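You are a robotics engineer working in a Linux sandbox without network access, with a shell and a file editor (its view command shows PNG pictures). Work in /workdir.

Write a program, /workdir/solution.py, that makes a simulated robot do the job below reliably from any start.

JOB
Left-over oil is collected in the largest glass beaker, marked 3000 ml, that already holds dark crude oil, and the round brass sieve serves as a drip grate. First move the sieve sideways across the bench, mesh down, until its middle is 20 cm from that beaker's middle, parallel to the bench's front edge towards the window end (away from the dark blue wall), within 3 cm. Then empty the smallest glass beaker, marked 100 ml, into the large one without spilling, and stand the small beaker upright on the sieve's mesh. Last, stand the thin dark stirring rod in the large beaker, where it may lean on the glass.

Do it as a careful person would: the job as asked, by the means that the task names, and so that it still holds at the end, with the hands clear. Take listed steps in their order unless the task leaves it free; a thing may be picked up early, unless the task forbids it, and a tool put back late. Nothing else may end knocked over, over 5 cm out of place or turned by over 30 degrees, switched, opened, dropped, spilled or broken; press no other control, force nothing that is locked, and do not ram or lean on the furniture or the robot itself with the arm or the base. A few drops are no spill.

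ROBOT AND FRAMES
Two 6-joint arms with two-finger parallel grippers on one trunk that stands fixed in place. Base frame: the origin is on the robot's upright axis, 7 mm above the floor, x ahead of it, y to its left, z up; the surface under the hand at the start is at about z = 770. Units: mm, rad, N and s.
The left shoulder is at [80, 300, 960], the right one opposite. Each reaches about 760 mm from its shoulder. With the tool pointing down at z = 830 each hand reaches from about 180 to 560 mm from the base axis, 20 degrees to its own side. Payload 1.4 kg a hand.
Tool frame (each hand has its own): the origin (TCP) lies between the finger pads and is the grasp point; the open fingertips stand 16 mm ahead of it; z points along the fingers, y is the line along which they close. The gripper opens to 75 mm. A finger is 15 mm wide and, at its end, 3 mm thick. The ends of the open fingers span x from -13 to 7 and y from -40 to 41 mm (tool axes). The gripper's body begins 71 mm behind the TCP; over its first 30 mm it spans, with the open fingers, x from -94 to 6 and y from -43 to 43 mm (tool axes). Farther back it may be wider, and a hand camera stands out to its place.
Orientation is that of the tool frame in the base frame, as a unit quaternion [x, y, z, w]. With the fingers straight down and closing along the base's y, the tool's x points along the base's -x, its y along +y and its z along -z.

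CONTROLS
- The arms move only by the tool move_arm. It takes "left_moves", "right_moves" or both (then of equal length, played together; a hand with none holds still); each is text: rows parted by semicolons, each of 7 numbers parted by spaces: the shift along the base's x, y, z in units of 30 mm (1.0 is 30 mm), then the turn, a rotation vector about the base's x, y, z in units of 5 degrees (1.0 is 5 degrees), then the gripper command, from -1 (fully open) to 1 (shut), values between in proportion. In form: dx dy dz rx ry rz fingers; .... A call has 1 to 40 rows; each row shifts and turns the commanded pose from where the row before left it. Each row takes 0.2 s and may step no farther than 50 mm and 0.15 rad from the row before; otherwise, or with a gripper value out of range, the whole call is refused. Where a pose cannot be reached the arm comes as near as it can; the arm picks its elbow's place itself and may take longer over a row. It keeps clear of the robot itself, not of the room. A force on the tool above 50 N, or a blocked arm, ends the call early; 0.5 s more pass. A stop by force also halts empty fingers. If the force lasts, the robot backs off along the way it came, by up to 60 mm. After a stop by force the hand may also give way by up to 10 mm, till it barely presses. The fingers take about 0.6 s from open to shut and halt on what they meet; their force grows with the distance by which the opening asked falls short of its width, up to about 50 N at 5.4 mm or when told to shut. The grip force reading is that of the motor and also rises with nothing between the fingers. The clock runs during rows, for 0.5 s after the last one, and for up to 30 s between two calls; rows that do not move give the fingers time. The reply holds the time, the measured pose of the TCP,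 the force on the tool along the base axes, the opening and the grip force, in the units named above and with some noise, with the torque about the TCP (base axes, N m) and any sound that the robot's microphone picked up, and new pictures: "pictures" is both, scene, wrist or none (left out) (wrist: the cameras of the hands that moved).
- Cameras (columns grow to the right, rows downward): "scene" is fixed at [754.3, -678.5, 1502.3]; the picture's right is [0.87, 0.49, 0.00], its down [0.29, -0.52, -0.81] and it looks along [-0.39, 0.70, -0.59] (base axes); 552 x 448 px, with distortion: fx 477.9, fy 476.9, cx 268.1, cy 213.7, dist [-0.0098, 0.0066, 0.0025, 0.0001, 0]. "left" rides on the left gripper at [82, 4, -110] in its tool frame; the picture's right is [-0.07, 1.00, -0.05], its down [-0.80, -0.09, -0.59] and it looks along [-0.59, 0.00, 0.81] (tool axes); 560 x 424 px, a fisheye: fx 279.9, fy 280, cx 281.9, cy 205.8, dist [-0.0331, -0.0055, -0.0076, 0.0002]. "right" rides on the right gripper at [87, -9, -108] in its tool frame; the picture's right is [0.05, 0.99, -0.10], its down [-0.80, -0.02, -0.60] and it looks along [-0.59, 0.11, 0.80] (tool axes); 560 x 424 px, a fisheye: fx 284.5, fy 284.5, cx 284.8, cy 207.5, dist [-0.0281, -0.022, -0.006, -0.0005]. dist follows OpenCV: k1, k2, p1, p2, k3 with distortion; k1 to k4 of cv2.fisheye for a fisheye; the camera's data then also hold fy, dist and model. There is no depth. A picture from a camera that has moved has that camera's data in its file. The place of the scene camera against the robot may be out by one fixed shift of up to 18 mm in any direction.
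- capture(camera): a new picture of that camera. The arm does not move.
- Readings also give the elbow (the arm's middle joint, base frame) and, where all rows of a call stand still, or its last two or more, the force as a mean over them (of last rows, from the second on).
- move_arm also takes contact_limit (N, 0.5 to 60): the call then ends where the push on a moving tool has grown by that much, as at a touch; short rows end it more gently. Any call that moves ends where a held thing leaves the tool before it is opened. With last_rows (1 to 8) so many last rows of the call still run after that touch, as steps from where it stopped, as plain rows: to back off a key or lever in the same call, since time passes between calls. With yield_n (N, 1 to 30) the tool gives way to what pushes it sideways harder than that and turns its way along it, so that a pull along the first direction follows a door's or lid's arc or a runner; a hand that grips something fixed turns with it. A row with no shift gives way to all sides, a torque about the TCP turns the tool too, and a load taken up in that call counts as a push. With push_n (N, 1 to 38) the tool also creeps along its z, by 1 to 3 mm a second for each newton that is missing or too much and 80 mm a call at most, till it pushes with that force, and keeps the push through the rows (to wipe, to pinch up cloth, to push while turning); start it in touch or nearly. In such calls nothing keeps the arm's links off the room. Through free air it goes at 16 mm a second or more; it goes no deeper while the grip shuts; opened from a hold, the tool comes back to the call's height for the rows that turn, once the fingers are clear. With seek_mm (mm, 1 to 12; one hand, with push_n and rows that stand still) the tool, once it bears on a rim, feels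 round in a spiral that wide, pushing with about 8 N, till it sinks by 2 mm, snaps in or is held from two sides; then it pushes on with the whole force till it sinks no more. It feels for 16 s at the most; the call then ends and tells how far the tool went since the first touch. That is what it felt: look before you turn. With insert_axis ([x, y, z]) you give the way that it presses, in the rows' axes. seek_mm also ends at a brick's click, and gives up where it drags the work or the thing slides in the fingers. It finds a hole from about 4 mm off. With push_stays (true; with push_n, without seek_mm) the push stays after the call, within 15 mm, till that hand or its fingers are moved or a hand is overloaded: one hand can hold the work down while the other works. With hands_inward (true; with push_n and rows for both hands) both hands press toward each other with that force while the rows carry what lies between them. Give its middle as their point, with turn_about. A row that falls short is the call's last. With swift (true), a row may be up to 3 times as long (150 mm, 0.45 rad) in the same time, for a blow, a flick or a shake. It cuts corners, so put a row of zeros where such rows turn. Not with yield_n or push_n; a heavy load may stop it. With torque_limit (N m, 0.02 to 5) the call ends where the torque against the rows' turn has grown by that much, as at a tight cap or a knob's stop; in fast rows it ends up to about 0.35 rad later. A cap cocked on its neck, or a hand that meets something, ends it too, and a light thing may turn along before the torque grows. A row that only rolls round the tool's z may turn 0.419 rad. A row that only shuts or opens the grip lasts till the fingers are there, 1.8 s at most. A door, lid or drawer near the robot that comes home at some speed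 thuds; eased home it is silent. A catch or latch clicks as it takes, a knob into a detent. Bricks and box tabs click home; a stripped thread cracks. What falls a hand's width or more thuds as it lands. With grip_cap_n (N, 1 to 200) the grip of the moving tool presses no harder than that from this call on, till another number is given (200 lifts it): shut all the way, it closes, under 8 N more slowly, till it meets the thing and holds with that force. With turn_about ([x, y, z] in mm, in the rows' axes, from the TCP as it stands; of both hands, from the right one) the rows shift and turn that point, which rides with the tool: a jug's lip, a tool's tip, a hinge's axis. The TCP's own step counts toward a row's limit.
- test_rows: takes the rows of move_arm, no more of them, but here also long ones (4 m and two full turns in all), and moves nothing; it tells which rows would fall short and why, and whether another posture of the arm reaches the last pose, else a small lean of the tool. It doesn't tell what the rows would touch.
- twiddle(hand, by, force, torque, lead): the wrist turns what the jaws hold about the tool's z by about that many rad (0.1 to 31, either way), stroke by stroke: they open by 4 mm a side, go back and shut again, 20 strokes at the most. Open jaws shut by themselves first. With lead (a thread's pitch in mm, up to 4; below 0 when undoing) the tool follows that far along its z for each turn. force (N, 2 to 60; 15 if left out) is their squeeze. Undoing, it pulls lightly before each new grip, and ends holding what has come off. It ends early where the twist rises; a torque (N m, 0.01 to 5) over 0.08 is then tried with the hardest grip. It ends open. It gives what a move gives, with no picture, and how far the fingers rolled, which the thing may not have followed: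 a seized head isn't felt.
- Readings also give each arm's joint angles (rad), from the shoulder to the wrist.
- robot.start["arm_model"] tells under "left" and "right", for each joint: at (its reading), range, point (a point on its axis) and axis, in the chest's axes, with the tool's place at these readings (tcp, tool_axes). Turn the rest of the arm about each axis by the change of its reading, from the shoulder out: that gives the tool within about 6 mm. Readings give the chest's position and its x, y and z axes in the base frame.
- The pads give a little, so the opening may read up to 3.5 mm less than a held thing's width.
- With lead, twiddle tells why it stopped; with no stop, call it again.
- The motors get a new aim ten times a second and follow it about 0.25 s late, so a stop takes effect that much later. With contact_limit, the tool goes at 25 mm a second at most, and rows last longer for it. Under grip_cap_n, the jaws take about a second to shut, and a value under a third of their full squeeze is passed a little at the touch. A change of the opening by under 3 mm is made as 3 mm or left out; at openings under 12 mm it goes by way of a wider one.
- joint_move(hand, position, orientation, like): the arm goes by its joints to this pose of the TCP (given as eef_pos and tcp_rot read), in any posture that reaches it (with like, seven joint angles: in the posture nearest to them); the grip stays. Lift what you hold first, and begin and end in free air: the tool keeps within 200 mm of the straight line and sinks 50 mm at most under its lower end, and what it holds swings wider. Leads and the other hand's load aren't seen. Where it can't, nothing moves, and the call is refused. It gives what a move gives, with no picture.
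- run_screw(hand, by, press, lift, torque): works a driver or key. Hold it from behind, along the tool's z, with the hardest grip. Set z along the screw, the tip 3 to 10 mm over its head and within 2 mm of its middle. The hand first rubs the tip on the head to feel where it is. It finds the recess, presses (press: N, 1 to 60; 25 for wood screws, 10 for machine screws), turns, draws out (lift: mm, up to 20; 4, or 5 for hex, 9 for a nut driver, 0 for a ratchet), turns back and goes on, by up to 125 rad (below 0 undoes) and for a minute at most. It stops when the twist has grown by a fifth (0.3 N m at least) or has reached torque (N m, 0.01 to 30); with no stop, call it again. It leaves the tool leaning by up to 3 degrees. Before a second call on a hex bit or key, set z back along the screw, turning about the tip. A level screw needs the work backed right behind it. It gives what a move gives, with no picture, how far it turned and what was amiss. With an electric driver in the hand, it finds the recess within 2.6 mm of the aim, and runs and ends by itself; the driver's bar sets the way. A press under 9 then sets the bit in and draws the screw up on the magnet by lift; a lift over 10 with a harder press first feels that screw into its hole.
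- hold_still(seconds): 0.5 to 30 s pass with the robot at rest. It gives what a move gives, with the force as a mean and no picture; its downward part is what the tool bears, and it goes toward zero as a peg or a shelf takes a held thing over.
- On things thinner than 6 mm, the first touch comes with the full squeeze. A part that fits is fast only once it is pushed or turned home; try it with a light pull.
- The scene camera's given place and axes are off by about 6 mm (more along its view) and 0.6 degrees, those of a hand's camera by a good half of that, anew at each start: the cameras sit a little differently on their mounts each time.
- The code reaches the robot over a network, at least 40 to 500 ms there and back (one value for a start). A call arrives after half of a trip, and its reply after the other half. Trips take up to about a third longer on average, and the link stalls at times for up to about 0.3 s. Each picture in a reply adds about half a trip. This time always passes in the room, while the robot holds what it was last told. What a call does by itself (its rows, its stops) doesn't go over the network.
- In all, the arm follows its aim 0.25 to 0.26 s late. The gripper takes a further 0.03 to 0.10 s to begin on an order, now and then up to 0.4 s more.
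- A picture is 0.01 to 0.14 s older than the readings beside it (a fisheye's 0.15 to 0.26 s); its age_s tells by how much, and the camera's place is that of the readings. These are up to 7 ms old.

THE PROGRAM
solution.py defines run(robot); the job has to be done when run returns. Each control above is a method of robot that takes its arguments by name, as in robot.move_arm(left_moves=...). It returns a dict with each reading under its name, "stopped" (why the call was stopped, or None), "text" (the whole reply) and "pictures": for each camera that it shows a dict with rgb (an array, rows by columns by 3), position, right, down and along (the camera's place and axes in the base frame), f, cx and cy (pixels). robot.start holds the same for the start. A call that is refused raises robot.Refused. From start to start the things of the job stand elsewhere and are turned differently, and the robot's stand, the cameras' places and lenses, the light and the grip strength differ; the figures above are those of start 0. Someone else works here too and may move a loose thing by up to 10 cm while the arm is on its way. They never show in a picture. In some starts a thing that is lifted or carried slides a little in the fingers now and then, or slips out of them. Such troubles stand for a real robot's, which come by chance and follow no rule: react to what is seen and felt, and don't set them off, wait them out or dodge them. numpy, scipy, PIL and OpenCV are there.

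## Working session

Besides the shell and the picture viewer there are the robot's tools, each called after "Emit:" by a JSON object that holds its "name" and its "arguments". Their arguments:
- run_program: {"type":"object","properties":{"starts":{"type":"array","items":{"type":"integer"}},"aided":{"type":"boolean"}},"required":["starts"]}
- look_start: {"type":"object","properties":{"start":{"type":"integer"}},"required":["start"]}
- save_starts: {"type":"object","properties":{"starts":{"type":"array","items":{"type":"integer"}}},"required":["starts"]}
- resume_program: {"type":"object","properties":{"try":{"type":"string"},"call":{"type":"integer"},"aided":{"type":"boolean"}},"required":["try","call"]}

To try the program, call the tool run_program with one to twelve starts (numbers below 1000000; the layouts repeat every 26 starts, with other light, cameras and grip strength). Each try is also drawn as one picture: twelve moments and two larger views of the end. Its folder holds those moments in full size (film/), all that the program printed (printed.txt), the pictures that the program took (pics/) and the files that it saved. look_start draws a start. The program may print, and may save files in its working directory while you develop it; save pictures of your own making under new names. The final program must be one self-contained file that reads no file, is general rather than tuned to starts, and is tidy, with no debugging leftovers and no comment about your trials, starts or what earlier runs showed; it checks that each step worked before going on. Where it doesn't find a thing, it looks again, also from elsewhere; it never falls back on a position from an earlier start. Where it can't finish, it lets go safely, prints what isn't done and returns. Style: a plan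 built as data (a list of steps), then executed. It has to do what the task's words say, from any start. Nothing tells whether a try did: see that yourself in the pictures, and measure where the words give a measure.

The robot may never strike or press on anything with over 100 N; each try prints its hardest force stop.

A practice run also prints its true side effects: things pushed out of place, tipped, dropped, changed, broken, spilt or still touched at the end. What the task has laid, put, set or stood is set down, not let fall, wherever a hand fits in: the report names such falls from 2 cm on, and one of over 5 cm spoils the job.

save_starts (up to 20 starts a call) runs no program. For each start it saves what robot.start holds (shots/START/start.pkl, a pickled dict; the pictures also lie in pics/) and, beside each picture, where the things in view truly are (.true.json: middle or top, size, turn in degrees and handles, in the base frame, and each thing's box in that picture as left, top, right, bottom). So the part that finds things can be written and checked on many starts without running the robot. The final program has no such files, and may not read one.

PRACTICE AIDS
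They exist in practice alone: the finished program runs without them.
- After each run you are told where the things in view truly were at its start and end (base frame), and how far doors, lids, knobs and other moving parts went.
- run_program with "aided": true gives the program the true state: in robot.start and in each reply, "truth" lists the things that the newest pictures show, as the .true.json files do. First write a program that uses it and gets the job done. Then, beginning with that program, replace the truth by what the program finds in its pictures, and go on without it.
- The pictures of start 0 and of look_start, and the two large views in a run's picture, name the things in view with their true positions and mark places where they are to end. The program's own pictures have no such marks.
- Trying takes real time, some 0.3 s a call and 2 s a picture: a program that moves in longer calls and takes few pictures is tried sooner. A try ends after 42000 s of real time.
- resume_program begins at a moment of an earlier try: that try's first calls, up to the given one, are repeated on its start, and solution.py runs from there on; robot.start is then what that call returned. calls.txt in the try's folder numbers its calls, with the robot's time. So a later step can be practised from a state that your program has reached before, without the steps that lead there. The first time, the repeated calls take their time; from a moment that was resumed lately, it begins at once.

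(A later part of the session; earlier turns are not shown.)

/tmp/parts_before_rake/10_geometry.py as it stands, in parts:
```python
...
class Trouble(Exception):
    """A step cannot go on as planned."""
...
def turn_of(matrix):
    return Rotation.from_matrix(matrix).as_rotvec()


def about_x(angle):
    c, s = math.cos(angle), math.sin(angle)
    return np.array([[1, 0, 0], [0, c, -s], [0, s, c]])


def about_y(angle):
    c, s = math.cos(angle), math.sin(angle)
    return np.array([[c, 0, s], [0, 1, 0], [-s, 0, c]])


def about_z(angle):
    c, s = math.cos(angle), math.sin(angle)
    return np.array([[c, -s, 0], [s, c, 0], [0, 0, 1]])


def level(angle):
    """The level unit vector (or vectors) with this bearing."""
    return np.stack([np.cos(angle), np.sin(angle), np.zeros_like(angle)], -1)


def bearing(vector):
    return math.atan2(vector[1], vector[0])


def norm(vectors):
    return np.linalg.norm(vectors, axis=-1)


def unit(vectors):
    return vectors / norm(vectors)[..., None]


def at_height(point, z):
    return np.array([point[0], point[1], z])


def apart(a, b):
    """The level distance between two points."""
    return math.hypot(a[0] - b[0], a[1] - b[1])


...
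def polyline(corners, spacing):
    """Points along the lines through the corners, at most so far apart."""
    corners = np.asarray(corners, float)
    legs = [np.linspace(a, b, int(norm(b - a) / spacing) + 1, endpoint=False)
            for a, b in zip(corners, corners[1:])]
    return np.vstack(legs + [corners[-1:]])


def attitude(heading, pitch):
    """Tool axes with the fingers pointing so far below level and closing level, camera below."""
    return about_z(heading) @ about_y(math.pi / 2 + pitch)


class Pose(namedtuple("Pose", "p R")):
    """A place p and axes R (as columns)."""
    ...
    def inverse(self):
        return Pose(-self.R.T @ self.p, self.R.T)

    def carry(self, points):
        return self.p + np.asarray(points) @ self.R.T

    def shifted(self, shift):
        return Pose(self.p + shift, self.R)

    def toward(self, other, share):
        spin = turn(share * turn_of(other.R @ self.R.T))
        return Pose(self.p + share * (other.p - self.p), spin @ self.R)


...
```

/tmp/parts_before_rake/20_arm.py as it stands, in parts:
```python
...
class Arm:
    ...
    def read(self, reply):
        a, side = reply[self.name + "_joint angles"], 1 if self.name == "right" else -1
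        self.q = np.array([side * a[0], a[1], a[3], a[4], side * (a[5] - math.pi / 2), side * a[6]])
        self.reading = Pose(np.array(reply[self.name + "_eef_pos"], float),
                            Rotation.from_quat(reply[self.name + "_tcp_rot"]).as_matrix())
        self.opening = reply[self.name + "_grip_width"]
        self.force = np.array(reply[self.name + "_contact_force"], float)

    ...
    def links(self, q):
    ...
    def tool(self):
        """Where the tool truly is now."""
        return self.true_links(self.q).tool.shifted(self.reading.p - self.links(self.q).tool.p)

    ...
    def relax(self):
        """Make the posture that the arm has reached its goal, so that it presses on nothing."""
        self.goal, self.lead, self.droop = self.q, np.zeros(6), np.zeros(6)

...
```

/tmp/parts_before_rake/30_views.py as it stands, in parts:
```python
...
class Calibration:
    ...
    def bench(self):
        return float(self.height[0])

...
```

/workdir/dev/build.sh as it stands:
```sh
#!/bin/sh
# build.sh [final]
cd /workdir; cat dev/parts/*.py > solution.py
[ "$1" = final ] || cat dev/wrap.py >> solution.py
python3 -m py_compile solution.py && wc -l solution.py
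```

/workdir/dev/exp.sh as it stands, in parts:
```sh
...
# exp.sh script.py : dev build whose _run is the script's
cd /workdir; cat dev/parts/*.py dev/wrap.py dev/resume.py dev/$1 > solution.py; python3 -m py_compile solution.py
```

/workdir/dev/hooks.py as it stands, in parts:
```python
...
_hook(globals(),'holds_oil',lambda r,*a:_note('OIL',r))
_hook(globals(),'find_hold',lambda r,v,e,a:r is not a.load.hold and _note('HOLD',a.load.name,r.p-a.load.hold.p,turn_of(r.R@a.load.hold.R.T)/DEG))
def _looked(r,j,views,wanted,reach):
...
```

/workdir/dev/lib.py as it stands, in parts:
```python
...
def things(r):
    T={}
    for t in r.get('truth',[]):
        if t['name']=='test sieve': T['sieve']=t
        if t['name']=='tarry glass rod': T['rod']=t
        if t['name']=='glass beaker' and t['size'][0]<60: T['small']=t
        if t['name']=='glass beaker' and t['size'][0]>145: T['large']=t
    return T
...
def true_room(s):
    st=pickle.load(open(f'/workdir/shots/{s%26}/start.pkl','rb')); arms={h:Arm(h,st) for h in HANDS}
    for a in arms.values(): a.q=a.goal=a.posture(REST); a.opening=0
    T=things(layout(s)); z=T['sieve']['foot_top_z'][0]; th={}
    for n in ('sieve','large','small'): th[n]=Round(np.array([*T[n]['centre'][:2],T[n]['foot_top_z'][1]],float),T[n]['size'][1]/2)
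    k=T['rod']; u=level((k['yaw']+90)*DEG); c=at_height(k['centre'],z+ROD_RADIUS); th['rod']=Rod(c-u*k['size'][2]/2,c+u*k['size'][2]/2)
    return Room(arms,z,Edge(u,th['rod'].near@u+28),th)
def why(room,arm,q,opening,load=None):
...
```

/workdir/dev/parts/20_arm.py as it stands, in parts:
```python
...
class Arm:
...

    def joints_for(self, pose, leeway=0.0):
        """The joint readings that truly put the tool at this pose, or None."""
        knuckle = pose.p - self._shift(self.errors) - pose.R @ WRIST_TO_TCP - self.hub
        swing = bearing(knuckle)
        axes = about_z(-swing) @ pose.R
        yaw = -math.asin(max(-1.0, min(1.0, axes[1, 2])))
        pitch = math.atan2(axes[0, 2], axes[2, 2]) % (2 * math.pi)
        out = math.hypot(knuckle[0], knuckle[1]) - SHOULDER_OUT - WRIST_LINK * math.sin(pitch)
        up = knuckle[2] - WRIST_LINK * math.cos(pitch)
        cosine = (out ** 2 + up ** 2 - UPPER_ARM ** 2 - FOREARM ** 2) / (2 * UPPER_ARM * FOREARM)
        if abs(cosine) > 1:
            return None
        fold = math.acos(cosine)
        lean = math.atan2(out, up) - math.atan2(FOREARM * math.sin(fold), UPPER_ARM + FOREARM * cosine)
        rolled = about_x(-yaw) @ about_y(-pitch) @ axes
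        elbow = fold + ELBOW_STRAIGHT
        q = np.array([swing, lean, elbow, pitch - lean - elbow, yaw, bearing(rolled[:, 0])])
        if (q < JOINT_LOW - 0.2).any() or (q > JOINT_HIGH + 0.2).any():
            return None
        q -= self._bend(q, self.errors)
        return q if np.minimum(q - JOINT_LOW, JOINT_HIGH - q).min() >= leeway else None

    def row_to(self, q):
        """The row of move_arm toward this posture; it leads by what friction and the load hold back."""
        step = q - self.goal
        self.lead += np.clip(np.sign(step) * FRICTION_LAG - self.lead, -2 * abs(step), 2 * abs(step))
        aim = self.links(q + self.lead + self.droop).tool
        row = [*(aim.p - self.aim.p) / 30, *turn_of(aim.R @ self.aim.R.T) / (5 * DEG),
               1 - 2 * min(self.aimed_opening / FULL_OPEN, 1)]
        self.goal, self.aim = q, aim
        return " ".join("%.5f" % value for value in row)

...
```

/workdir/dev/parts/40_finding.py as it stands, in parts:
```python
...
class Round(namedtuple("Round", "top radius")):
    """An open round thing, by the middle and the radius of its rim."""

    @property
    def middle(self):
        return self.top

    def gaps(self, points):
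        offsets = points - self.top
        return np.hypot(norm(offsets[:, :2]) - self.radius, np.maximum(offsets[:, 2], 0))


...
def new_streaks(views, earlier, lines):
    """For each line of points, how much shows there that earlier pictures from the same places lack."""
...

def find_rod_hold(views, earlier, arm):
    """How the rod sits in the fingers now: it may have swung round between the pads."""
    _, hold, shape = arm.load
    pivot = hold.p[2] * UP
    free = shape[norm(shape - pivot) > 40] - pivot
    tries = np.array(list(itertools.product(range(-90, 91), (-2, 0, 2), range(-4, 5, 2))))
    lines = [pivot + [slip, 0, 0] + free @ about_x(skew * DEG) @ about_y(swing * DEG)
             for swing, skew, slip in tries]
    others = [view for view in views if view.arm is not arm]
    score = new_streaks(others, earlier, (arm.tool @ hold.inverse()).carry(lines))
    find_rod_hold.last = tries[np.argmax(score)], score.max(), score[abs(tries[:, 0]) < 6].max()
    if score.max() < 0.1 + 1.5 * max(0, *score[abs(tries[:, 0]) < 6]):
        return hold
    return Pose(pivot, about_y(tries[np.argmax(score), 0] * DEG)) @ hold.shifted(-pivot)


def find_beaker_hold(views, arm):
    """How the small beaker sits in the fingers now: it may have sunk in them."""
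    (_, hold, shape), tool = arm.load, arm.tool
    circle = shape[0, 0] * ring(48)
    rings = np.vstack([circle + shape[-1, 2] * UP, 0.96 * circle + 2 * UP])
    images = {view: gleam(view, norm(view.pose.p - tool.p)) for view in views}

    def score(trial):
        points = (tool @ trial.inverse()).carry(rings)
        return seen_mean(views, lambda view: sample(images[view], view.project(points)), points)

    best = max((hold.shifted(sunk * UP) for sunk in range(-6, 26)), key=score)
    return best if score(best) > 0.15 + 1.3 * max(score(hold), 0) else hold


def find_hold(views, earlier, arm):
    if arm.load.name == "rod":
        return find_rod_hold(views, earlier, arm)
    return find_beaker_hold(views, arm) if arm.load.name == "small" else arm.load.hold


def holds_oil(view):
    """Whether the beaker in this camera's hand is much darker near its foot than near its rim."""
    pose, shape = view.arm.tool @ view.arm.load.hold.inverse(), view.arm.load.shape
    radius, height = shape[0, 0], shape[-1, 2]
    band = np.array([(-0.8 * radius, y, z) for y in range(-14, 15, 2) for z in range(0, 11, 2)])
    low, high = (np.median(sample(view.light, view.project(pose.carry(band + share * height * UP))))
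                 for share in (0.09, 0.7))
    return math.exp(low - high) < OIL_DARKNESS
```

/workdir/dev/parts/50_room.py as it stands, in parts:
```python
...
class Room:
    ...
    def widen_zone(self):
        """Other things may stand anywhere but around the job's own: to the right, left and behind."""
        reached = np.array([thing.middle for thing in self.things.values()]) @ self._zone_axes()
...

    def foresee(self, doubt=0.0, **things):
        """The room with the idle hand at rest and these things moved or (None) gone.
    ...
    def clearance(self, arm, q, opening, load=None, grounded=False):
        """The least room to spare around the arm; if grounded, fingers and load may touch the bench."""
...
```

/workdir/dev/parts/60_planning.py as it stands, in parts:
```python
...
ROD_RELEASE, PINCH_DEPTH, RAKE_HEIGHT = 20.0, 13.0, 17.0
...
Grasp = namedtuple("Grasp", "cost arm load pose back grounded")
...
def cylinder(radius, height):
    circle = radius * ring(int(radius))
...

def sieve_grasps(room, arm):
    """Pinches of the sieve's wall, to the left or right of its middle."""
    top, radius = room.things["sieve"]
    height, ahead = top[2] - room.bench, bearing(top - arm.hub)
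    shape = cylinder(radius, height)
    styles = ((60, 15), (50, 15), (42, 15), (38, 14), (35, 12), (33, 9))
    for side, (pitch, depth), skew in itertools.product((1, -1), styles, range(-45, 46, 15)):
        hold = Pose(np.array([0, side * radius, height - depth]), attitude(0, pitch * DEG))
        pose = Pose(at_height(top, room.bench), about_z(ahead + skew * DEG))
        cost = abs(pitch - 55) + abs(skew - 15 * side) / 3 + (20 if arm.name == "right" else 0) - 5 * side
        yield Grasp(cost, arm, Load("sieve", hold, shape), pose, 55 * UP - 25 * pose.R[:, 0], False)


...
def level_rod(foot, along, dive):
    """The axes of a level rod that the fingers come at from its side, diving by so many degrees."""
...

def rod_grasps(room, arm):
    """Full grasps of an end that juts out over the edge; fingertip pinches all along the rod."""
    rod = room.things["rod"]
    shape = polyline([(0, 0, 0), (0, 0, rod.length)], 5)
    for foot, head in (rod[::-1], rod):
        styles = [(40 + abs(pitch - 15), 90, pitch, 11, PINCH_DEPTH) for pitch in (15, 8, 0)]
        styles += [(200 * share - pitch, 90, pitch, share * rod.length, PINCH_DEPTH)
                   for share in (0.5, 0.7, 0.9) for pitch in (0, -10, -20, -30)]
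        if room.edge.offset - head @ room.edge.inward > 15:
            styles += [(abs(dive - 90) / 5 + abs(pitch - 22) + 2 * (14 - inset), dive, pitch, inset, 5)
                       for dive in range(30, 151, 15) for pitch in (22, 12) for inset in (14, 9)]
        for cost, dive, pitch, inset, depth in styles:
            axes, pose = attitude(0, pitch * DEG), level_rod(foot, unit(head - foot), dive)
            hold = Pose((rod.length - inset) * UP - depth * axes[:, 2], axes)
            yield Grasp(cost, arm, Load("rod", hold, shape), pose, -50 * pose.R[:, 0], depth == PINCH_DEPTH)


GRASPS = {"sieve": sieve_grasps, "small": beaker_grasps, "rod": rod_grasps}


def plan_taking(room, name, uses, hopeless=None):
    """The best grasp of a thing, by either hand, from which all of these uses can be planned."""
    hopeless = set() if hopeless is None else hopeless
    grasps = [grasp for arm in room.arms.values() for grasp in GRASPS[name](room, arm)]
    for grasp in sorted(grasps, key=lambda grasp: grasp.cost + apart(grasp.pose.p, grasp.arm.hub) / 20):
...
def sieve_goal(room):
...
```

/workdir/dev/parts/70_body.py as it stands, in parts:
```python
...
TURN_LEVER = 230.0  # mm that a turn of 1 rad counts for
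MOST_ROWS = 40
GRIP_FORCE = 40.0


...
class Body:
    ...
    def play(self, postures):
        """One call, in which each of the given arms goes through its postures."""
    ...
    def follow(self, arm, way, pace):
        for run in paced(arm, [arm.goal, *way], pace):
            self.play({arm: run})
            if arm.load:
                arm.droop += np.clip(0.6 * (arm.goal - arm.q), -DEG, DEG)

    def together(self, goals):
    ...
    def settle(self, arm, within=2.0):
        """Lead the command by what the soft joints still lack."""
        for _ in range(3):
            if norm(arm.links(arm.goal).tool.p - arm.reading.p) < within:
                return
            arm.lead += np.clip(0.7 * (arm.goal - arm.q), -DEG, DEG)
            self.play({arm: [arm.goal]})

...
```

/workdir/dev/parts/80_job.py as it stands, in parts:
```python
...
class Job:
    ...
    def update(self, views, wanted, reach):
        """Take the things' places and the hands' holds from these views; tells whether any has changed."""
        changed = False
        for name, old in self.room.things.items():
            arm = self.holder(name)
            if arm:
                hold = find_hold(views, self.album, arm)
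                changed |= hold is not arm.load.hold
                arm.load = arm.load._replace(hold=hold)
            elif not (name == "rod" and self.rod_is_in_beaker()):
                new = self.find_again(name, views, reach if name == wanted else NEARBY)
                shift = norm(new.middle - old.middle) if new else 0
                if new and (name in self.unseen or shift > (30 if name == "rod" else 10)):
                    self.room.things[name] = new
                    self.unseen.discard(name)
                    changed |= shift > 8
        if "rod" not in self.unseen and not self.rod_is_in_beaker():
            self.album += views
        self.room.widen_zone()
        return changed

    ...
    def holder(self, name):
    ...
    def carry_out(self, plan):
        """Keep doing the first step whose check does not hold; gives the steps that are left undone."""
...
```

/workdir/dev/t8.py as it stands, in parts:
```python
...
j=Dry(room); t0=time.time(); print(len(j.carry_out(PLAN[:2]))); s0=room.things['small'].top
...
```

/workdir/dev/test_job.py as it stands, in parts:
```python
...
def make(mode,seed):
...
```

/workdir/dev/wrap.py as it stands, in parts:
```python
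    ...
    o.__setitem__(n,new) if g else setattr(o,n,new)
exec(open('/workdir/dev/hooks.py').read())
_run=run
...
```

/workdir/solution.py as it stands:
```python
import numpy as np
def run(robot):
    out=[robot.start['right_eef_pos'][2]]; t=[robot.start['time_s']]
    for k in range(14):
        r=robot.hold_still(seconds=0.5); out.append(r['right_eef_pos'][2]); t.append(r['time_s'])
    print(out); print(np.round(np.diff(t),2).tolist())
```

Emit:
{"name": "resume_program", "arguments": {"try": "016_start114", "call": 141, "aided": true}}

```text
start 114: the program ran to its end; ended at 247 s after 14 calls; force stops 0; side effects: tar rod is still touched; picture: runs/018_start114/film.png
truly, at the start (base frame, mm): test sieve middle [539.0, 130.0, 810.0], turned -52.0 degrees; long bench filter stretch top [468.0, 337.0, 787.0], turned -52.0 degrees; glass beaker middle [775.0, -6.0, 823.0], turned 116.0 degrees; glass beaker middle [724.0, 158.0, 888.0], turned 8.0 degrees; tarry glass rod middle [636.0, -31.0, 791.0], turned -52.0 degrees; reagent bottle middle [267.0, 582.0, 878.0], turned -110.0 degrees; glass beaker middle [663.0, 602.0, 874.0], turned -82.0 degrees; middle filter stand middle [677.0, 612.0, 1113.0], turned -52.0 degrees
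truly, at the end (base frame, mm): test sieve middle [597.0, 316.0, 810.0], turned -19.0 degrees; long bench filter stretch top [468.0, 337.0, 787.0], turned -52.0 degrees; glass beaker middle [775.0, -6.0, 823.0], turned 116.0 degrees; glass beaker middle [724.0, 158.0, 888.0], turned 8.0 degrees; tarry glass rod middle [725.0, 40.0, 900.0], turned -111.0 degrees; chemical jar middle [836.0, -186.0, 849.0], turned -88.0 degrees; reagent bottle middle [267.0, 582.0, 878.0], turned -110.0 degrees; glass beaker middle [832.0, 411.0, 862.0], turned -82.0 degrees; corner filter stand middle [846.0, 422.0, 1090.0], turned -52.0 degrees; separating funnel stopcock middle [495.0, 744.0, 1067.0], turned to 0.0 degrees (shut 0.0, open 90.0); filter funnel middle [658.0, 600.0, 1118.0], turned -52.0 degrees
truly, parts that move: separating funnel stopcock turns from 0 (shut) to 90 (open) degrees: 0 at the start, 0 to 0 on the way, 0 at the end
[903.3, 903.5, 903.5, 903.5, 903.5, 903.5, 903.5, 903.5, 903.5, 903.5, 903.5, 903.5, 903.5, 903.5, 903.5]
[1.2, 1.0, 1.1, 1.0, 1.1, 1.1, 1.0, 1.1, 1.0, 1.1, 1.0, 1.1, 1.0, 1.1]
```

```bash
cd /workdir
python3 - <<'E'
def sub(p,old,new):
    s=open(p).read(); assert s.count(old)==1,(p,old); open(p,'w').write(s.replace(old,new))
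P='dev/parts/'
sub(P+'20_arm.py','''        aim = self.links(q + self.lead + self.droop).tool
''','''        aim = self.links(q + self.lead + self.droop).tool
        stride = max(norm(aim.p - self.aim.p) / 48, norm(turn_of(aim.R @ self.aim.R.T)) / 0.145, 1)
        aim = self.aim.toward(aim, 1 / stride)
''')
sub(P+'70_body.py','''            if arm.load:
                arm.droop += np.clip(0.6 * (arm.goal - arm.q), -DEG, DEG)
''','''            if arm.lag > MOST_LAG:
                arm.relax()
                self.play({arm: [arm.goal] * 2})
                raise Trouble("something holds the %s arm back" % arm.name)
            if arm.load:
                arm.droop += np.clip(0.6 * (arm.goal - arm.q), -DEG, DEG)
                arm.droop = np.clip(arm.droop, -3 * DEG, 3 * DEG)
''')
sub(P+'70_body.py','if norm(arm.links(arm.goal).tool.p - arm.reading.p) < within:','if arm.lag < within:')
sub(P+'70_body.py','MOST_ROWS = 40\n','MOST_ROWS = 40\nMOST_LAG = 32.0\n')
sub(P+'20_arm.py','''    def joints_for(self''','''    @property
    def lag(self):
        return norm(self.links(self.goal).tool.p - self.reading.p)

    def joints_for(self''')
s=open(P+'60_planning.py').read()
a=s.index("def rod_grasps"); b=s.index("GRASPS = {")
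s=s[:a]+'''def rod_grasps(room, arm):
    """Full grasps of an end that juts out over the edge; fingertip pinches over the bench."""
    rod, (inward, offset) = room.things["rod"], room.edge
    length = rod.length
    shape = polyline([(0, 0, 0), (0, 0, length)], 5)
    pinches = [(40 + abs(pitch - 15), 90, pitch, length - 11) for pitch in (15, 8, 0)]
    pinches += [(200 * (1 - share) - pitch, 90, pitch, share * length)
                for share in (0.5, 0.3, 0.1) for pitch in (0, -10, -20, -30)]
    for foot, head in (rod[::-1], rod):
        along = unit(head - foot)
        styles = [(*pinch, PINCH_DEPTH) for pinch in pinches
                  if (foot + pinch[-1] * along) @ inward > offset + 10]
        if head @ inward < offset - 15:
            styles += [(abs(dive - 90) / 5 + 50 - pitch - 2 * inset, dive, pitch, length - inset, 5)
                       for dive in range(30, 151, 15) for pitch in (22, 12) for inset in (14, 9)]
        if foot @ inward < offset - 15:
            styles += [(200 - pitch - inset, 90, pitch, inset, 7) for pitch in (-20, -30) for inset in (14, 9)]
        for cost, dive, pitch, height, depth in styles:
            axes, pose = attitude(0, pitch * DEG), level_rod(foot, along, dive)
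            load = Load("rod", Pose(height * UP - depth * axes[:, 2], axes), shape)
            yield Grasp(cost, arm, load, pose, -50 * pose.R[:, 0], depth == PINCH_DEPTH)


'''+s[b:]
open(P+'60_planning.py','w').write(s)
s=open(P+'40_finding.py').read()
a=s.index("def find_rod_hold"); b=s.index("def find_beaker_hold")
s=s[:a]+'''def find_rod_hold(views, earlier, bench, arm):
    """How the rod sits in the fingers now: it may have swung round between the pads."""
    _, hold, shape = arm.load
    pivot = hold.p[2] * UP
    free = shape[norm(shape - pivot) > 40] - pivot
    tries = np.array(list(itertools.product(range(-90, 91), (-2, 0, 2), range(-4, 5, 2))))
    lines = [pivot + [slip, 0, 0] + free @ about_x(skew * DEG) @ about_y(swing * DEG)
             for swing, skew, slip in tries]
    lines = (arm.tool @ hold.inverse()).carry(lines)
    score = new_streaks([view for view in views if view.arm is not arm], earlier, lines)
    score[lines[..., 2].min(1) < bench] = 0
    if score.max() < 0.1 + 1.5 * max(0, *score[abs(tries[:, 0]) < 6]):
        return hold
    return Pose(pivot, about_y(tries[np.argmax(score), 0] * DEG)) @ hold.shifted(-pivot)


'''+s[b:]
a=s.index("def find_hold"); b=s.index("def holds_oil")
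s=s[:a]+'''def find_hold(views, earlier, bench, arm):
    if arm.load.name == "rod":
        return find_rod_hold(views, earlier, bench, arm)
    return find_beaker_hold(views, arm) if arm.load.name == "small" else arm.load.hold


'''+s[b:]
open(P+'40_finding.py','w').write(s)
sub(P+'80_job.py','find_hold(views, self.album, arm)','find_hold(views, self.album, self.room.bench, arm)')
sub('dev/hooks.py',"lambda r,v,e,a:","lambda r,v,e,b,a:")
E
cat dev/t8.py; cat dev/test_job.py; export OMP_NUM_THREADS=1 OPENBLAS_NUM_THREADS=1; time python3 dev/t8.py
```

```text
import sys; sys.path.insert(0,'/workdir/dev')
from test_job import *
E=pickle.load(open('/tmp/e10.pkl','rb')); room=true_room(10)
for h,a in room.arms.items(): a.errors,a.camera=E[h]
j=Dry(room); t0=time.time(); print(len(j.carry_out(PLAN[:2]))); s0=room.things['small'].top
pt=lib.plan_taking; last={}
def spy(r,n,u,*a):
    t=pt(r,n,u,*a)
    if t and n=='small': last['s']=r.things['small']
    return t
lib.plan_taking=spy
t=pt(room.foresee(),'rod',[plan_raking]); print(t and (t.arm.name,t.grasp.cost,t.way[-1]/DEG),time.time()-t0)
if t:
    w=plan_raking(room.foresee(),t.arm,t.grasp.load,None).way
    for q in w[::6]: print(q/DEG,why(room,t.arm,q,7))
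    j.rake_beaker(); room.things['small']=last['s']; room.widen_zone(); print(room.things['small'].top-s0)
    print(len(j.carry_out(PLAN)),j.log,round(time.time()-t0))
# kinematic dry run of the whole job: test_job.py MODE seeds   (MODE: plain | jitter | sieve | small | rod | large)
from lib import *
import io
class FakeBody(Body):
    def __init__(s,arms,job): s.arms=arms; s.job=job
    def wait(s,t): pass
    def play(s,postures):
        for arm,run in postures.items():
            arm.q=arm.goal=np.array(run[-1]); arm.reading=arm.links(arm.q).tool
            if not arm.load or arm.aimed_opening: arm.opening=arm.aimed_opening
    def touch_down(s,arm):
        R=s.job.room; P=arm.parts(arm.q,arm.opening,arm.load); pts=P['load' if arm.load else 'finger'][0]
        g=R.bench+4.5*bool(arm.load and (arm.load.name=='small' and R.within(pts.mean(0),'sieve') or R.within(pts[0],'large')))
        s.sink(arm,pts[:,2].min()-g+9); s.sink(arm,-9)
    def set_fingers(s,arm,o):
        arm.aimed_opening=o; arm.opening=o or {'sieve':2.5,'small':50,'rod':5.8}[s.job.last]
class Dry(Job):
    def __init__(s,room):
        s.room=room; s.arms=room.arms; s.body=FakeBody(s.arms,s); s.attempts=Counter(); s.grasps={}; s.unseen=set(); s.poured=False; s.log=[]
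    def look(s,wanted=None): s.unseen.discard(wanted); return False
    def pictures(s,*a): return [None]
    def take(s,name,wishes):
        s.last=name; arm=Job.take(s,name,wishes); s.log.append(f"{name[:2]}{arm.name[0].upper()}{math.asin(-arm.load.hold.R[2,2])/DEG:.0f}"); return arm
find_hold=lambda v,a:a.load.hold
holds_oil=lambda v:False
import lib; lib.find_hold=find_hold; lib.holds_oil=holds_oil; lib.ATTEMPTS=1
def make(mode,seed):
    rng=np.random.default_rng(seed); room=true_room(seed); note=''
    for a in room.arms.values():
        a.errors[:6]=np.clip(rng.normal(size=6),-2,2)*np.array([.4,.4,.4,2.5,2,3])*DEG
        a.camera=np.array([83,8 if a.name=='left' else -10,-107])+rng.normal(size=3)*[3,4,2]
    th=dict(room.things); edge=room.edge
    if mode!='plain':
        M=Pose(np.array([rng.uniform(-15,15),rng.uniform(-40,40),0]),about_z(rng.uniform(-3,3)*DEG))
        th={n:Rod(*M.carry(np.array(t))) if n=='rod' else Round(M.carry(t.top),t.radius) for n,t in th.items()}
        u=M.R@edge.inward; edge=Edge(u,M.carry(edge.inward*edge.offset)@u)
    if mode in th:
        t=th[mode]
        while True:
            d=rng.uniform(50,100)*level(rng.uniform(0,7))
            n=Rod(t.near+d,t.far+d) if mode=='rod' else Round(t.top+d,t.radius)
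            pts=np.linspace(*n,20) if mode=='rod' else at_height(n.top,room.bench+3)+n.radius*ring(24)
            if n.middle@edge.inward-edge.offset>(25 if mode=='rod' else n.radius) and all(o.gaps(pts).min()>8 for k,o in th.items() if k!=mode) and all(apart(n.middle,o.middle)>o.radius for k,o in th.items() if k not in(mode,'rod')): break
        th[mode]=n; note=str(d[:2].round().astype(int))
    return Room(room.arms,room.bench,edge,th),note
if __name__=='__main__':
  for seed in map(int,sys.argv[2:]):
    if seed%26==10: continue
    room,note=make(sys.argv[1],seed); j=Dry(room); t0=time.time(); f=io.StringIO()
    with contextlib.redirect_stdout(f): undone=j.carry_out(PLAN)
    print(seed,seed%26,'FAIL' if undone else 'ok',note,*j.log,f't{time.time()-t0:.0f}',f.getvalue().replace('Trouble while trying to ','').replace('\n',' ')[:150],flush=True)
0
('right', 206, array([21.7, 65.6, 45. , 49.9, -6.8, -9.6])) 1.8677709102630615
[ 25.3  68.5  47.    3.3 -18.1  75.2] [(8, 'finger', 'large'), (13, 'thumb', 'large')]
[ 25.3  72.9  48.6  -2.8 -18.1  75.2] [(8, 'finger', 'large'), (13, 'thumb', 'large')]
[ 24.3  73.3  55.1  -9.5 -19.   74.7] [(6, 'thumb', 'bench'), (11, 'palm', 'bench')]
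[ 28.6  68.5  65.6 -16.6   4.6  87.6] [(6, 'thumb', 'bench'), (11, 'palm', 'bench')]
[30.4 72.4 55.2 -9.3 12.8 92.1] [(5, 'finger', 'large'), (10, 'thumb', 'large')]
[30.4 67.1 55.2 -3.9 12.8 92.1] [(5, 'finger', 'large'), (10, 'thumb', 'large')]
[-34.6 -58.4   0. ]Traceback (most recent call last):
  File "/workdir/dev/t8.py", line 17, in <module>
    print(len(j.carry_out(PLAN)),j.log,round(time.time()-t0))
              ~~~~~~~~~~~^^^^^^
  File "/workdir/dev/parts/80_job.py", line 274, in carry_out
    self.attempt(undone[0].what, undone[0].do)
    ~~~~~~~~~~~~^^^^^^^^^^^^^^^^^^^^^^^^^^^^^^
  File "/workdir/dev/parts/80_job.py", line 280, in attempt
    do(self)
    ~~^^^^^^
  File "/workdir/dev/parts/80_job.py", line 248, in pour
    arm.load = arm.load._replace(hold=find_beaker_hold(views, arm))
                                      ~~~~~~~~~~~~~~~~^^^^^^^^^^^^
  File "/workdir/dev/parts/40_finding.py", line 334, in find_beaker_hold
    images = {view: gleam(view, norm(view.pose.p - tool.p)) for view in views}
                                     ^^^^^^^^^
AttributeError: 'NoneType' object has no attribute 'pose'

real	0m11.254s
user	0m11.116s
sys	0m0.064s
```

```bash
cd /workdir && sed -i 's/lib.find_hold=find_hold/lib.find_beaker_hold=find_hold/' dev/test_job.py && cat > dev/t12.py <<'E'
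import sys; sys.path.insert(0,'/workdir/dev')
from test_job import *
class Sw(Dry):
    swing=0
    def look(s,wanted=None):
        s.unseen.discard(wanted); a=s.holder('rod')
        if a and wanted=='large' and s.swing:
            h=a.load.hold; p=h.p[2]*UP; a.load=a.load._replace(hold=Pose(p,about_y(s.swing*DEG))@h.shifted(-p)); s.swing=0; s.log.append('SW'); return True
        return False
for seed in map(int,sys.argv[1:]):
    o=[]
    for sw in (-30,25,50,70):
        room,note=make('plain',seed); j=Sw(room); f=io.StringIO(); t0=time.time()
        room.things['sieve']=Round(at_height(sieve_goal(room),room.things['sieve'].top[2]),room.things['sieve'].radius); room.things['small']=Round(at_height(sieve_goal(room),room.things['small'].top[2]+4),25); room.widen_zone(); j.poured=True; j.swing=sw
        with contextlib.redirect_stdout(f): undone=j.carry_out(PLAN)
        o.append(f"{sw}:{'FAIL' if undone else 'ok'} {' '.join(j.log[j.log.index('SW')+1:])} t{time.time()-t0:.0f} "+f.getvalue().split(': ')[-1].strip()[:40])
    print(seed,'; '.join(o),flush=True)
E
export OMP_NUM_THREADS=1 OPENBLAS_NUM_THREADS=1; python3 dev/t8.py | tail -1; echo 0 1 2 3 7 12 13 15 24 25 | xargs -P2 -n5 python3 dev/t12.py
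```

```text
0 ['siL60', 'roR-20', 'smR28', 'smL35', 'roL22'] 12
0 -30:ok roR15 t5 ; 25:ok  t2 ; 50:ok  t2 ; 70:FAIL  t3 the right hand reaches no lower.
12 -30:ok roR15 t5 ; 25:ok  t2 ; 50:ok  t2 ; 70:FAIL  t3 the right hand reaches no lower.
13 -30:ok roL22 t5 ; 25:ok roL22 t2 ; 50:ok roL22 t2 ; 70:FAIL  t2 the left hand reaches no lower.
1 -30:ok roL22 t7 ; 25:ok roL22 t5 ; 50:ok roR22 t3 ; 70:FAIL  t3 the left hand reaches no lower.
2 -30:ok roR15 t5 ; 25:ok  t2 ; 50:ok  t2 ; 70:ok roR15 t4 
3 -30:ok roL22 t5 ; 25:ok roL22 t3 ; 50:ok roR22 t2 ; 70:ok roR22 t3 
15 -30:ok roR22 t14 ; 25:ok  t10 ; 50:ok roR22 t12 ; 70:FAIL roR-10 t20 the rod cannot be brought to where it be
7 -30:ok roL22 t12 ; 25:ok roL22 t11 ; 50:ok roR22 t11 ; 70:FAIL  t5 no hand can get hold of the rod.
24 -30:ok roR22 t10 ; 25:ok  t6 ; 50:ok roR22 t8 ; 70:FAIL roR-10 t13 the rod cannot be brought to where it be
25 -30:FAIL roR-10 t12 the rod cannot be brought to where it be; 25:ok  t8 ; 50:ok roR22 t9 ; 70:ok roR22 t9 
```

```bash
cd /workdir/dev && export OMP_NUM_THREADS=1 OPENBLAS_NUM_THREADS=1; time (for l in 24 25 7 15; do for k in 1 2 3 4 5 6 7 8 9 10; do echo $((l+26*k)); done; done | xargs -P2 -n4 python3 test_job.py plain > /tmp/o.txt); grep -c ' ok ' /tmp/o.txt; grep FAIL /tmp/o.txt | cut -c1-170
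```

```text
37
50 24 FAIL  t1 move the sieve to 20 cm beside the large beaker: no hand can get hold of the sieve. 
154 24 FAIL  t1 move the sieve to 20 cm beside the large beaker: no hand can get hold of the sieve. 
128 24 FAIL  t1 move the sieve to 20 cm beside the large beaker: no hand can get hold of the sieve. 
real	5m9.087s
user	9m53.460s
sys	0m0.397s
```

```bash
cd /workdir/dev && cat > t13.py <<'E'
from test_job import *
for seed in map(int,sys.argv[1:]):
    room,_=make('plain',seed); room=room.foresee(); arm=room.arms['left']; goal=sieve_goal(room); top,radius=room.things['sieve']; height=top[2]-room.bench; shape=cylinder(radius,height); ahead=bearing(goal-arm.hub)
    o=[]
    for pitch,depth in ((38,14),(35,12),(34,10),(33,9),(32,8),(31,7),(30,6),(29,5),(28,4)):
        best=None; w=None
        for short in range(0,40,2):
            for side in (1,-1):
                load=Load('sieve',Pose(np.array([0,side*radius,height-depth]),attitude(0,pitch*DEG)),shape)
                for skew in range(-75,76,5):
                    q=arm.joints_for(Pose(goal-short*level(ahead),about_z(ahead+skew*DEG))@load.hold)
                    if q is not None:
                        if room.clearance(arm,q,34,load,True)>=0: best=best or (short,side,skew)
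                        else: w=[x for x in why(room,arm,q,34) if x[2]!='sieve'][:1]
            if best: break
        o.append((pitch,best or w))
    print(seed,arm.camera.round(),round(apart(goal,arm.hub)),round(height),str(o).replace(', ',','))
E
python3 t13.py 50 154 128 76
```

```text
50 [  85.   11. -107.] 722 44 [(38,(24,-1,-30)),(35,[(8,'camera','bench')]),(34,[(7,'camera','bench')]),(33,[(6,'camera','bench')]),(32,[]),(31,[]),(30,[(1,'camera','bench')]),(29,[]),(28,[])]
154 [  82.    8. -108.] 722 44 [(38,(24,1,30)),(35,(16,1,25)),(34,(12,1,25)),(33,[]),(32,[]),(31,[]),(30,[]),(29,[]),(28,[])]
128 [  85.   13. -107.] 722 44 [(38,(10,1,25)),(35,[]),(34,[]),(33,[]),(32,[]),(31,[]),(30,[(1,'camera','bench')]),(29,[(-1,'camera','bench')]),(28,[(-2,'camera','bench')])]
76 [  85.   14. -104.] 722 44 [(38,(6,1,20)),(35,[]),(34,[]),(33,[]),(32,[]),(31,[(1,'camera','bench')]),(30,[(0,'camera','bench')]),(29,[(-2,'camera','bench')]),(28,[(-3,'camera','bench')])]
```

```bash
cd /workdir/dev && python3 - <<'E'
p='parts/60_planning.py'; s=open(p).read()
s=s.replace("styles = ((60, 15), (50, 15), (42, 15), (38, 14), (35, 12), (33, 9))","styles = ((60, 15), (50, 15), (42, 15), (38, 14), (36, 12), (35, 9), (34, 7), (33, 5))")
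open(p,'w').write(s)
E
cat > t13.py <<'E'
from test_job import *
cams=[]
for s in range(26):
    st=pickle.load(open(f'/workdir/shots/{s}/start.pkl','rb')); cams.append({h:Arm(h,st).camera for h in HANDS})
for h in HANDS: C=np.array([c[h] for c in cams]); print(h,C.min(0),C.max(0))
for d in sys.argv[1:]:
    arms,V,bench,T=pickle.load(open(f'/tmp/views_{d}.pkl','rb')); o=[]
    for c in cams:
        room=true_room(int(d[9:]))
        for h,a in room.arms.items(): a.errors=arms[h].errors; a.camera=c[h]
        t=plan_taking(room.foresee(),'sieve',[plan_sieve_move]); o.append(t and round(math.asin(-t.grasp.load.hold.R[2,2])/DEG))
    print(d,o)
E
python3 t13.py 007_start24 017_start128
```

```text
left [  78.     1.6 -110.5] [  90.    12.6 -103.9]
right [  77.4  -15.7 -110.2] [  90.5   -4.  -104.3]
007_start24 [38, 38, 38, 38, 38, 38, 38, 38, 38, 38, 38, 38, 38, 38, 38, 38, 38, 38, 38, 38, 38, 38, 38, 38, 38, 38]
017_start128 [38, 38, 38, 38, 38, 38, 38, 38, 38, 38, 38, 38, 38, 38, 38, 38, 38, 38, 38, 38, 38, 38, 38, 38, 38, 38]
```

```bash
cd /workdir && dev/build.sh
```

```text
1843 solution.py
```

Emit:
{"name": "run_program", "arguments": {"starts": [270,296,322,348], "aided": true}}

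```text
start 270: the program ran to its end; ended at 932 s after 473 calls; force stops 0; side effects: small beaker tipped; spilled 44 ml or g; small beaker was dropped, not set down; something was spilt; picture: runs/019_start270/film.png
truly, at the start (base frame, mm): test sieve middle [539.0, 130.0, 810.0], turned -52.0 degrees; long bench filter stretch top [468.0, 337.0, 787.0], turned -52.0 degrees; glass beaker middle [775.0, -6.0, 823.0], turned 116.0 degrees; glass beaker middle [724.0, 158.0, 888.0], turned 8.0 degrees; tarry glass rod middle [636.0, -31.0, 791.0], turned -52.0 degrees; reagent bottle middle [267.0, 582.0, 878.0], turned -110.0 degrees; glass beaker middle [663.0, 602.0, 874.0], turned -82.0 degrees; middle filter stand middle [677.0, 612.0, 1113.0], turned -52.0 degrees
truly, at the end (base frame, mm): test sieve middle [605.0, 317.0, 810.0], turned -32.0 degrees; long bench filter stretch top [468.0, 337.0, 787.0], turned -52.0 degrees; glass beaker middle [41.0, -448.0, 27.0], turned -41.0 degrees; glass beaker middle [724.0, 158.0, 888.0], turned 8.0 degrees; tarry glass rod middle [398.0, 252.0, 791.0], turned -34.0 degrees; reagent bottle middle [267.0, 582.0, 878.0], turned -110.0 degrees; separating funnel stopcock middle [495.0, 744.0, 1067.0], turned to 0.0 degrees (shut 0.0, open 90.0); filter funnel middle [658.0, 600.0, 1118.0], turned -52.0 degrees
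truly, parts that move: separating funnel stopcock turns from 0 (shut) to 90 (open) degrees: 0 at the start, 0 to 0 on the way, 0 at the end
Trouble while trying to empty the small beaker into the large one: a move was stopped: stopped in row 10 (left hand): the held thing left the tool; the commanded pose is now the measured one.
Trouble while trying to empty the small beaker into the large one: no hand can get hold of the small beaker.
Trouble while trying to get the small beaker within reach: a move was stopped: stopped in row 8 (right hand): the held thing left the tool; the commanded pose is now the measured one.
Trouble while trying to get the small beaker within reach: the rod cannot be brought to where it belongs.
Trouble while trying to get the small beaker within reach: the rod cannot be brought to where it belongs.
Not done: get the small beaker within reach; empty the small beaker into the large one; stand the small beaker on the sieve's mesh; stand the rod in the large beaker.

start 296: the program ran to its end; ended at 537 s after 260 calls; force stops 0; side effects: none; picture: runs/019_start296/film.png
truly, at the start (base frame, mm): test sieve middle [539.0, 130.0, 810.0], turned -52.0 degrees; long bench filter stretch top [468.0, 337.0, 787.0], turned -52.0 degrees; glass beaker middle [775.0, -6.0, 823.0], turned 116.0 degrees; glass beaker middle [724.0, 158.0, 888.0], turned 8.0 degrees; tarry glass rod middle [636.0, -31.0, 791.0], turned -52.0 degrees; reagent bottle middle [267.0, 582.0, 878.0], turned -110.0 degrees; glass beaker middle [663.0, 602.0, 874.0], turned -82.0 degrees; middle filter stand middle [677.0, 612.0, 1113.0], turned -52.0 degrees; glass beaker middle [832.0, 411.0, 862.0], turned -82.0 degrees
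truly, at the end (base frame, mm): test sieve middle [605.0, 317.0, 810.0], turned -21.0 degrees; long bench filter stretch top [468.0, 337.0, 787.0], turned -52.0 degrees; glass beaker middle [609.0, 315.0, 827.0], turned 155.0 degrees; glass beaker middle [724.0, 158.0, 888.0], turned 8.0 degrees; tarry glass rod middle [719.0, 157.0, 863.0], turned 44.0 degrees; reagent bottle middle [267.0, 582.0, 878.0], turned -110.0 degrees; separating funnel stopcock middle [495.0, 744.0, 1067.0], turned to 0.0 degrees (shut 0.0, open 90.0); filter funnel middle [658.0, 600.0, 1118.0], turned -52.0 degrees
truly, parts that move: separating funnel stopcock turns from 0 (shut) to 90 (open) degrees: 0 at the start, 0 to 0 on the way, 0 at the end; middle filter stand ring screw turns from 0 (shut) to 360 (open) degrees: 0 at the start, 0 to 0 on the way, 0 at the end
The job is done.

start 322: the program ran to its end; ended at 308 s after 144 calls; force stops 0; side effects: none; picture: runs/019_start322/film.png
truly, at the start (base frame, mm): test sieve middle [539.0, 130.0, 810.0], turned -52.0 degrees; long bench filter stretch top [468.0, 337.0, 787.0], turned -52.0 degrees; glass beaker middle [775.0, -6.0, 823.0], turned 116.0 degrees; glass beaker middle [724.0, 158.0, 888.0], turned 8.0 degrees; tarry glass rod middle [636.0, -31.0, 791.0], turned -52.0 degrees; reagent bottle middle [267.0, 582.0, 878.0], turned -110.0 degrees; glass beaker middle [663.0, 602.0, 874.0], turned -82.0 degrees; middle filter stand middle [677.0, 612.0, 1113.0], turned -52.0 degrees; glass beaker middle [832.0, 411.0, 862.0], turned -82.0 degrees
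truly, at the end (base frame, mm): test sieve middle [608.0, 318.0, 810.0], turned -22.0 degrees; long bench filter stretch top [468.0, 337.0, 787.0], turned -52.0 degrees; glass beaker middle [726.0, -75.0, 823.0], turned 99.0 degrees; glass beaker middle [724.0, 158.0, 888.0], turned 8.0 degrees; tarry glass rod middle [639.0, -32.0, 791.0], turned -52.0 degrees; reagent bottle middle [267.0, 582.0, 878.0], turned -110.0 degrees; separating funnel stopcock middle [495.0, 744.0, 1067.0], turned to 0.0 degrees (shut 0.0, open 90.0); filter funnel middle [658.0, 600.0, 1118.0], turned -52.0 degrees
truly, parts that move: separating funnel stopcock turns from 0 (shut) to 90 (open) degrees: 0 at the start, 0 to 0 on the way, 0 at the end
Trouble while trying to empty the small beaker into the large one: no hand can get hold of the small beaker.
Trouble while trying to empty the small beaker into the large one: no hand can get hold of the small beaker.
Trouble while trying to empty the small beaker into the large one: no hand can get hold of the small beaker.
Trouble while trying to empty the small beaker into the large one: no hand can get hold of the small beaker.
Not done: empty the small beaker into the large one; stand the small beaker on the sieve's mesh; stand the rod in the large beaker.

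start 348: the program ran to its end; ended at 165 s after 77 calls; force stops 0; side effects: none; picture: runs/019_start348/film.png
truly, at the start (base frame, mm): test sieve middle [539.0, 130.0, 810.0], turned -52.0 degrees; long bench filter stretch top [468.0, 337.0, 787.0], turned -52.0 degrees; glass beaker middle [775.0, -6.0, 823.0], turned 116.0 degrees; glass beaker middle [724.0, 158.0, 888.0], turned 8.0 degrees; tarry glass rod middle [636.0, -31.0, 791.0], turned -52.0 degrees; reagent bottle middle [267.0, 582.0, 878.0], turned -110.0 degrees; glass beaker middle [663.0, 602.0, 874.0], turned -82.0 degrees; middle filter stand middle [677.0, 612.0, 1113.0], turned -52.0 degrees; glass beaker middle [832.0, 411.0, 862.0], turned -82.0 degrees
truly, at the end (base frame, mm): test sieve middle [608.0, 318.0, 810.0], turned -22.0 degrees; long bench filter stretch top [468.0, 337.0, 787.0], turned -52.0 degrees; glass beaker middle [775.0, -6.0, 823.0], turned 116.0 degrees; glass beaker middle [724.0, 158.0, 888.0], turned 8.0 degrees; tarry glass rod middle [689.0, 13.0, 791.0], turned -52.0 degrees; reagent bottle middle [267.0, 582.0, 878.0], turned -110.0 degrees; separating funnel stopcock middle [495.0, 744.0, 1067.0], turned to 0.0 degrees (shut 0.0, open 90.0); filter funnel middle [658.0, 600.0, 1118.0], turned -52.0 degrees
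truly, parts that move: separating funnel stopcock turns from 0 (shut) to 90 (open) degrees: 0 at the start, 0 to 0 on the way, 0 at the end
Trouble while trying to get the small beaker within reach: the fingers have missed the rod.
Trouble while trying to get the small beaker within reach: no hand can get hold of the rod.
Trouble while trying to get the small beaker within reach: no hand can get hold of the rod.
Trouble while trying to get the small beaker within reach: no hand can get hold of the rod.
Not done: get the small beaker within reach; empty the small beaker into the large one; stand the small beaker on the sieve's mesh; stand the rod in the large beaker.
```

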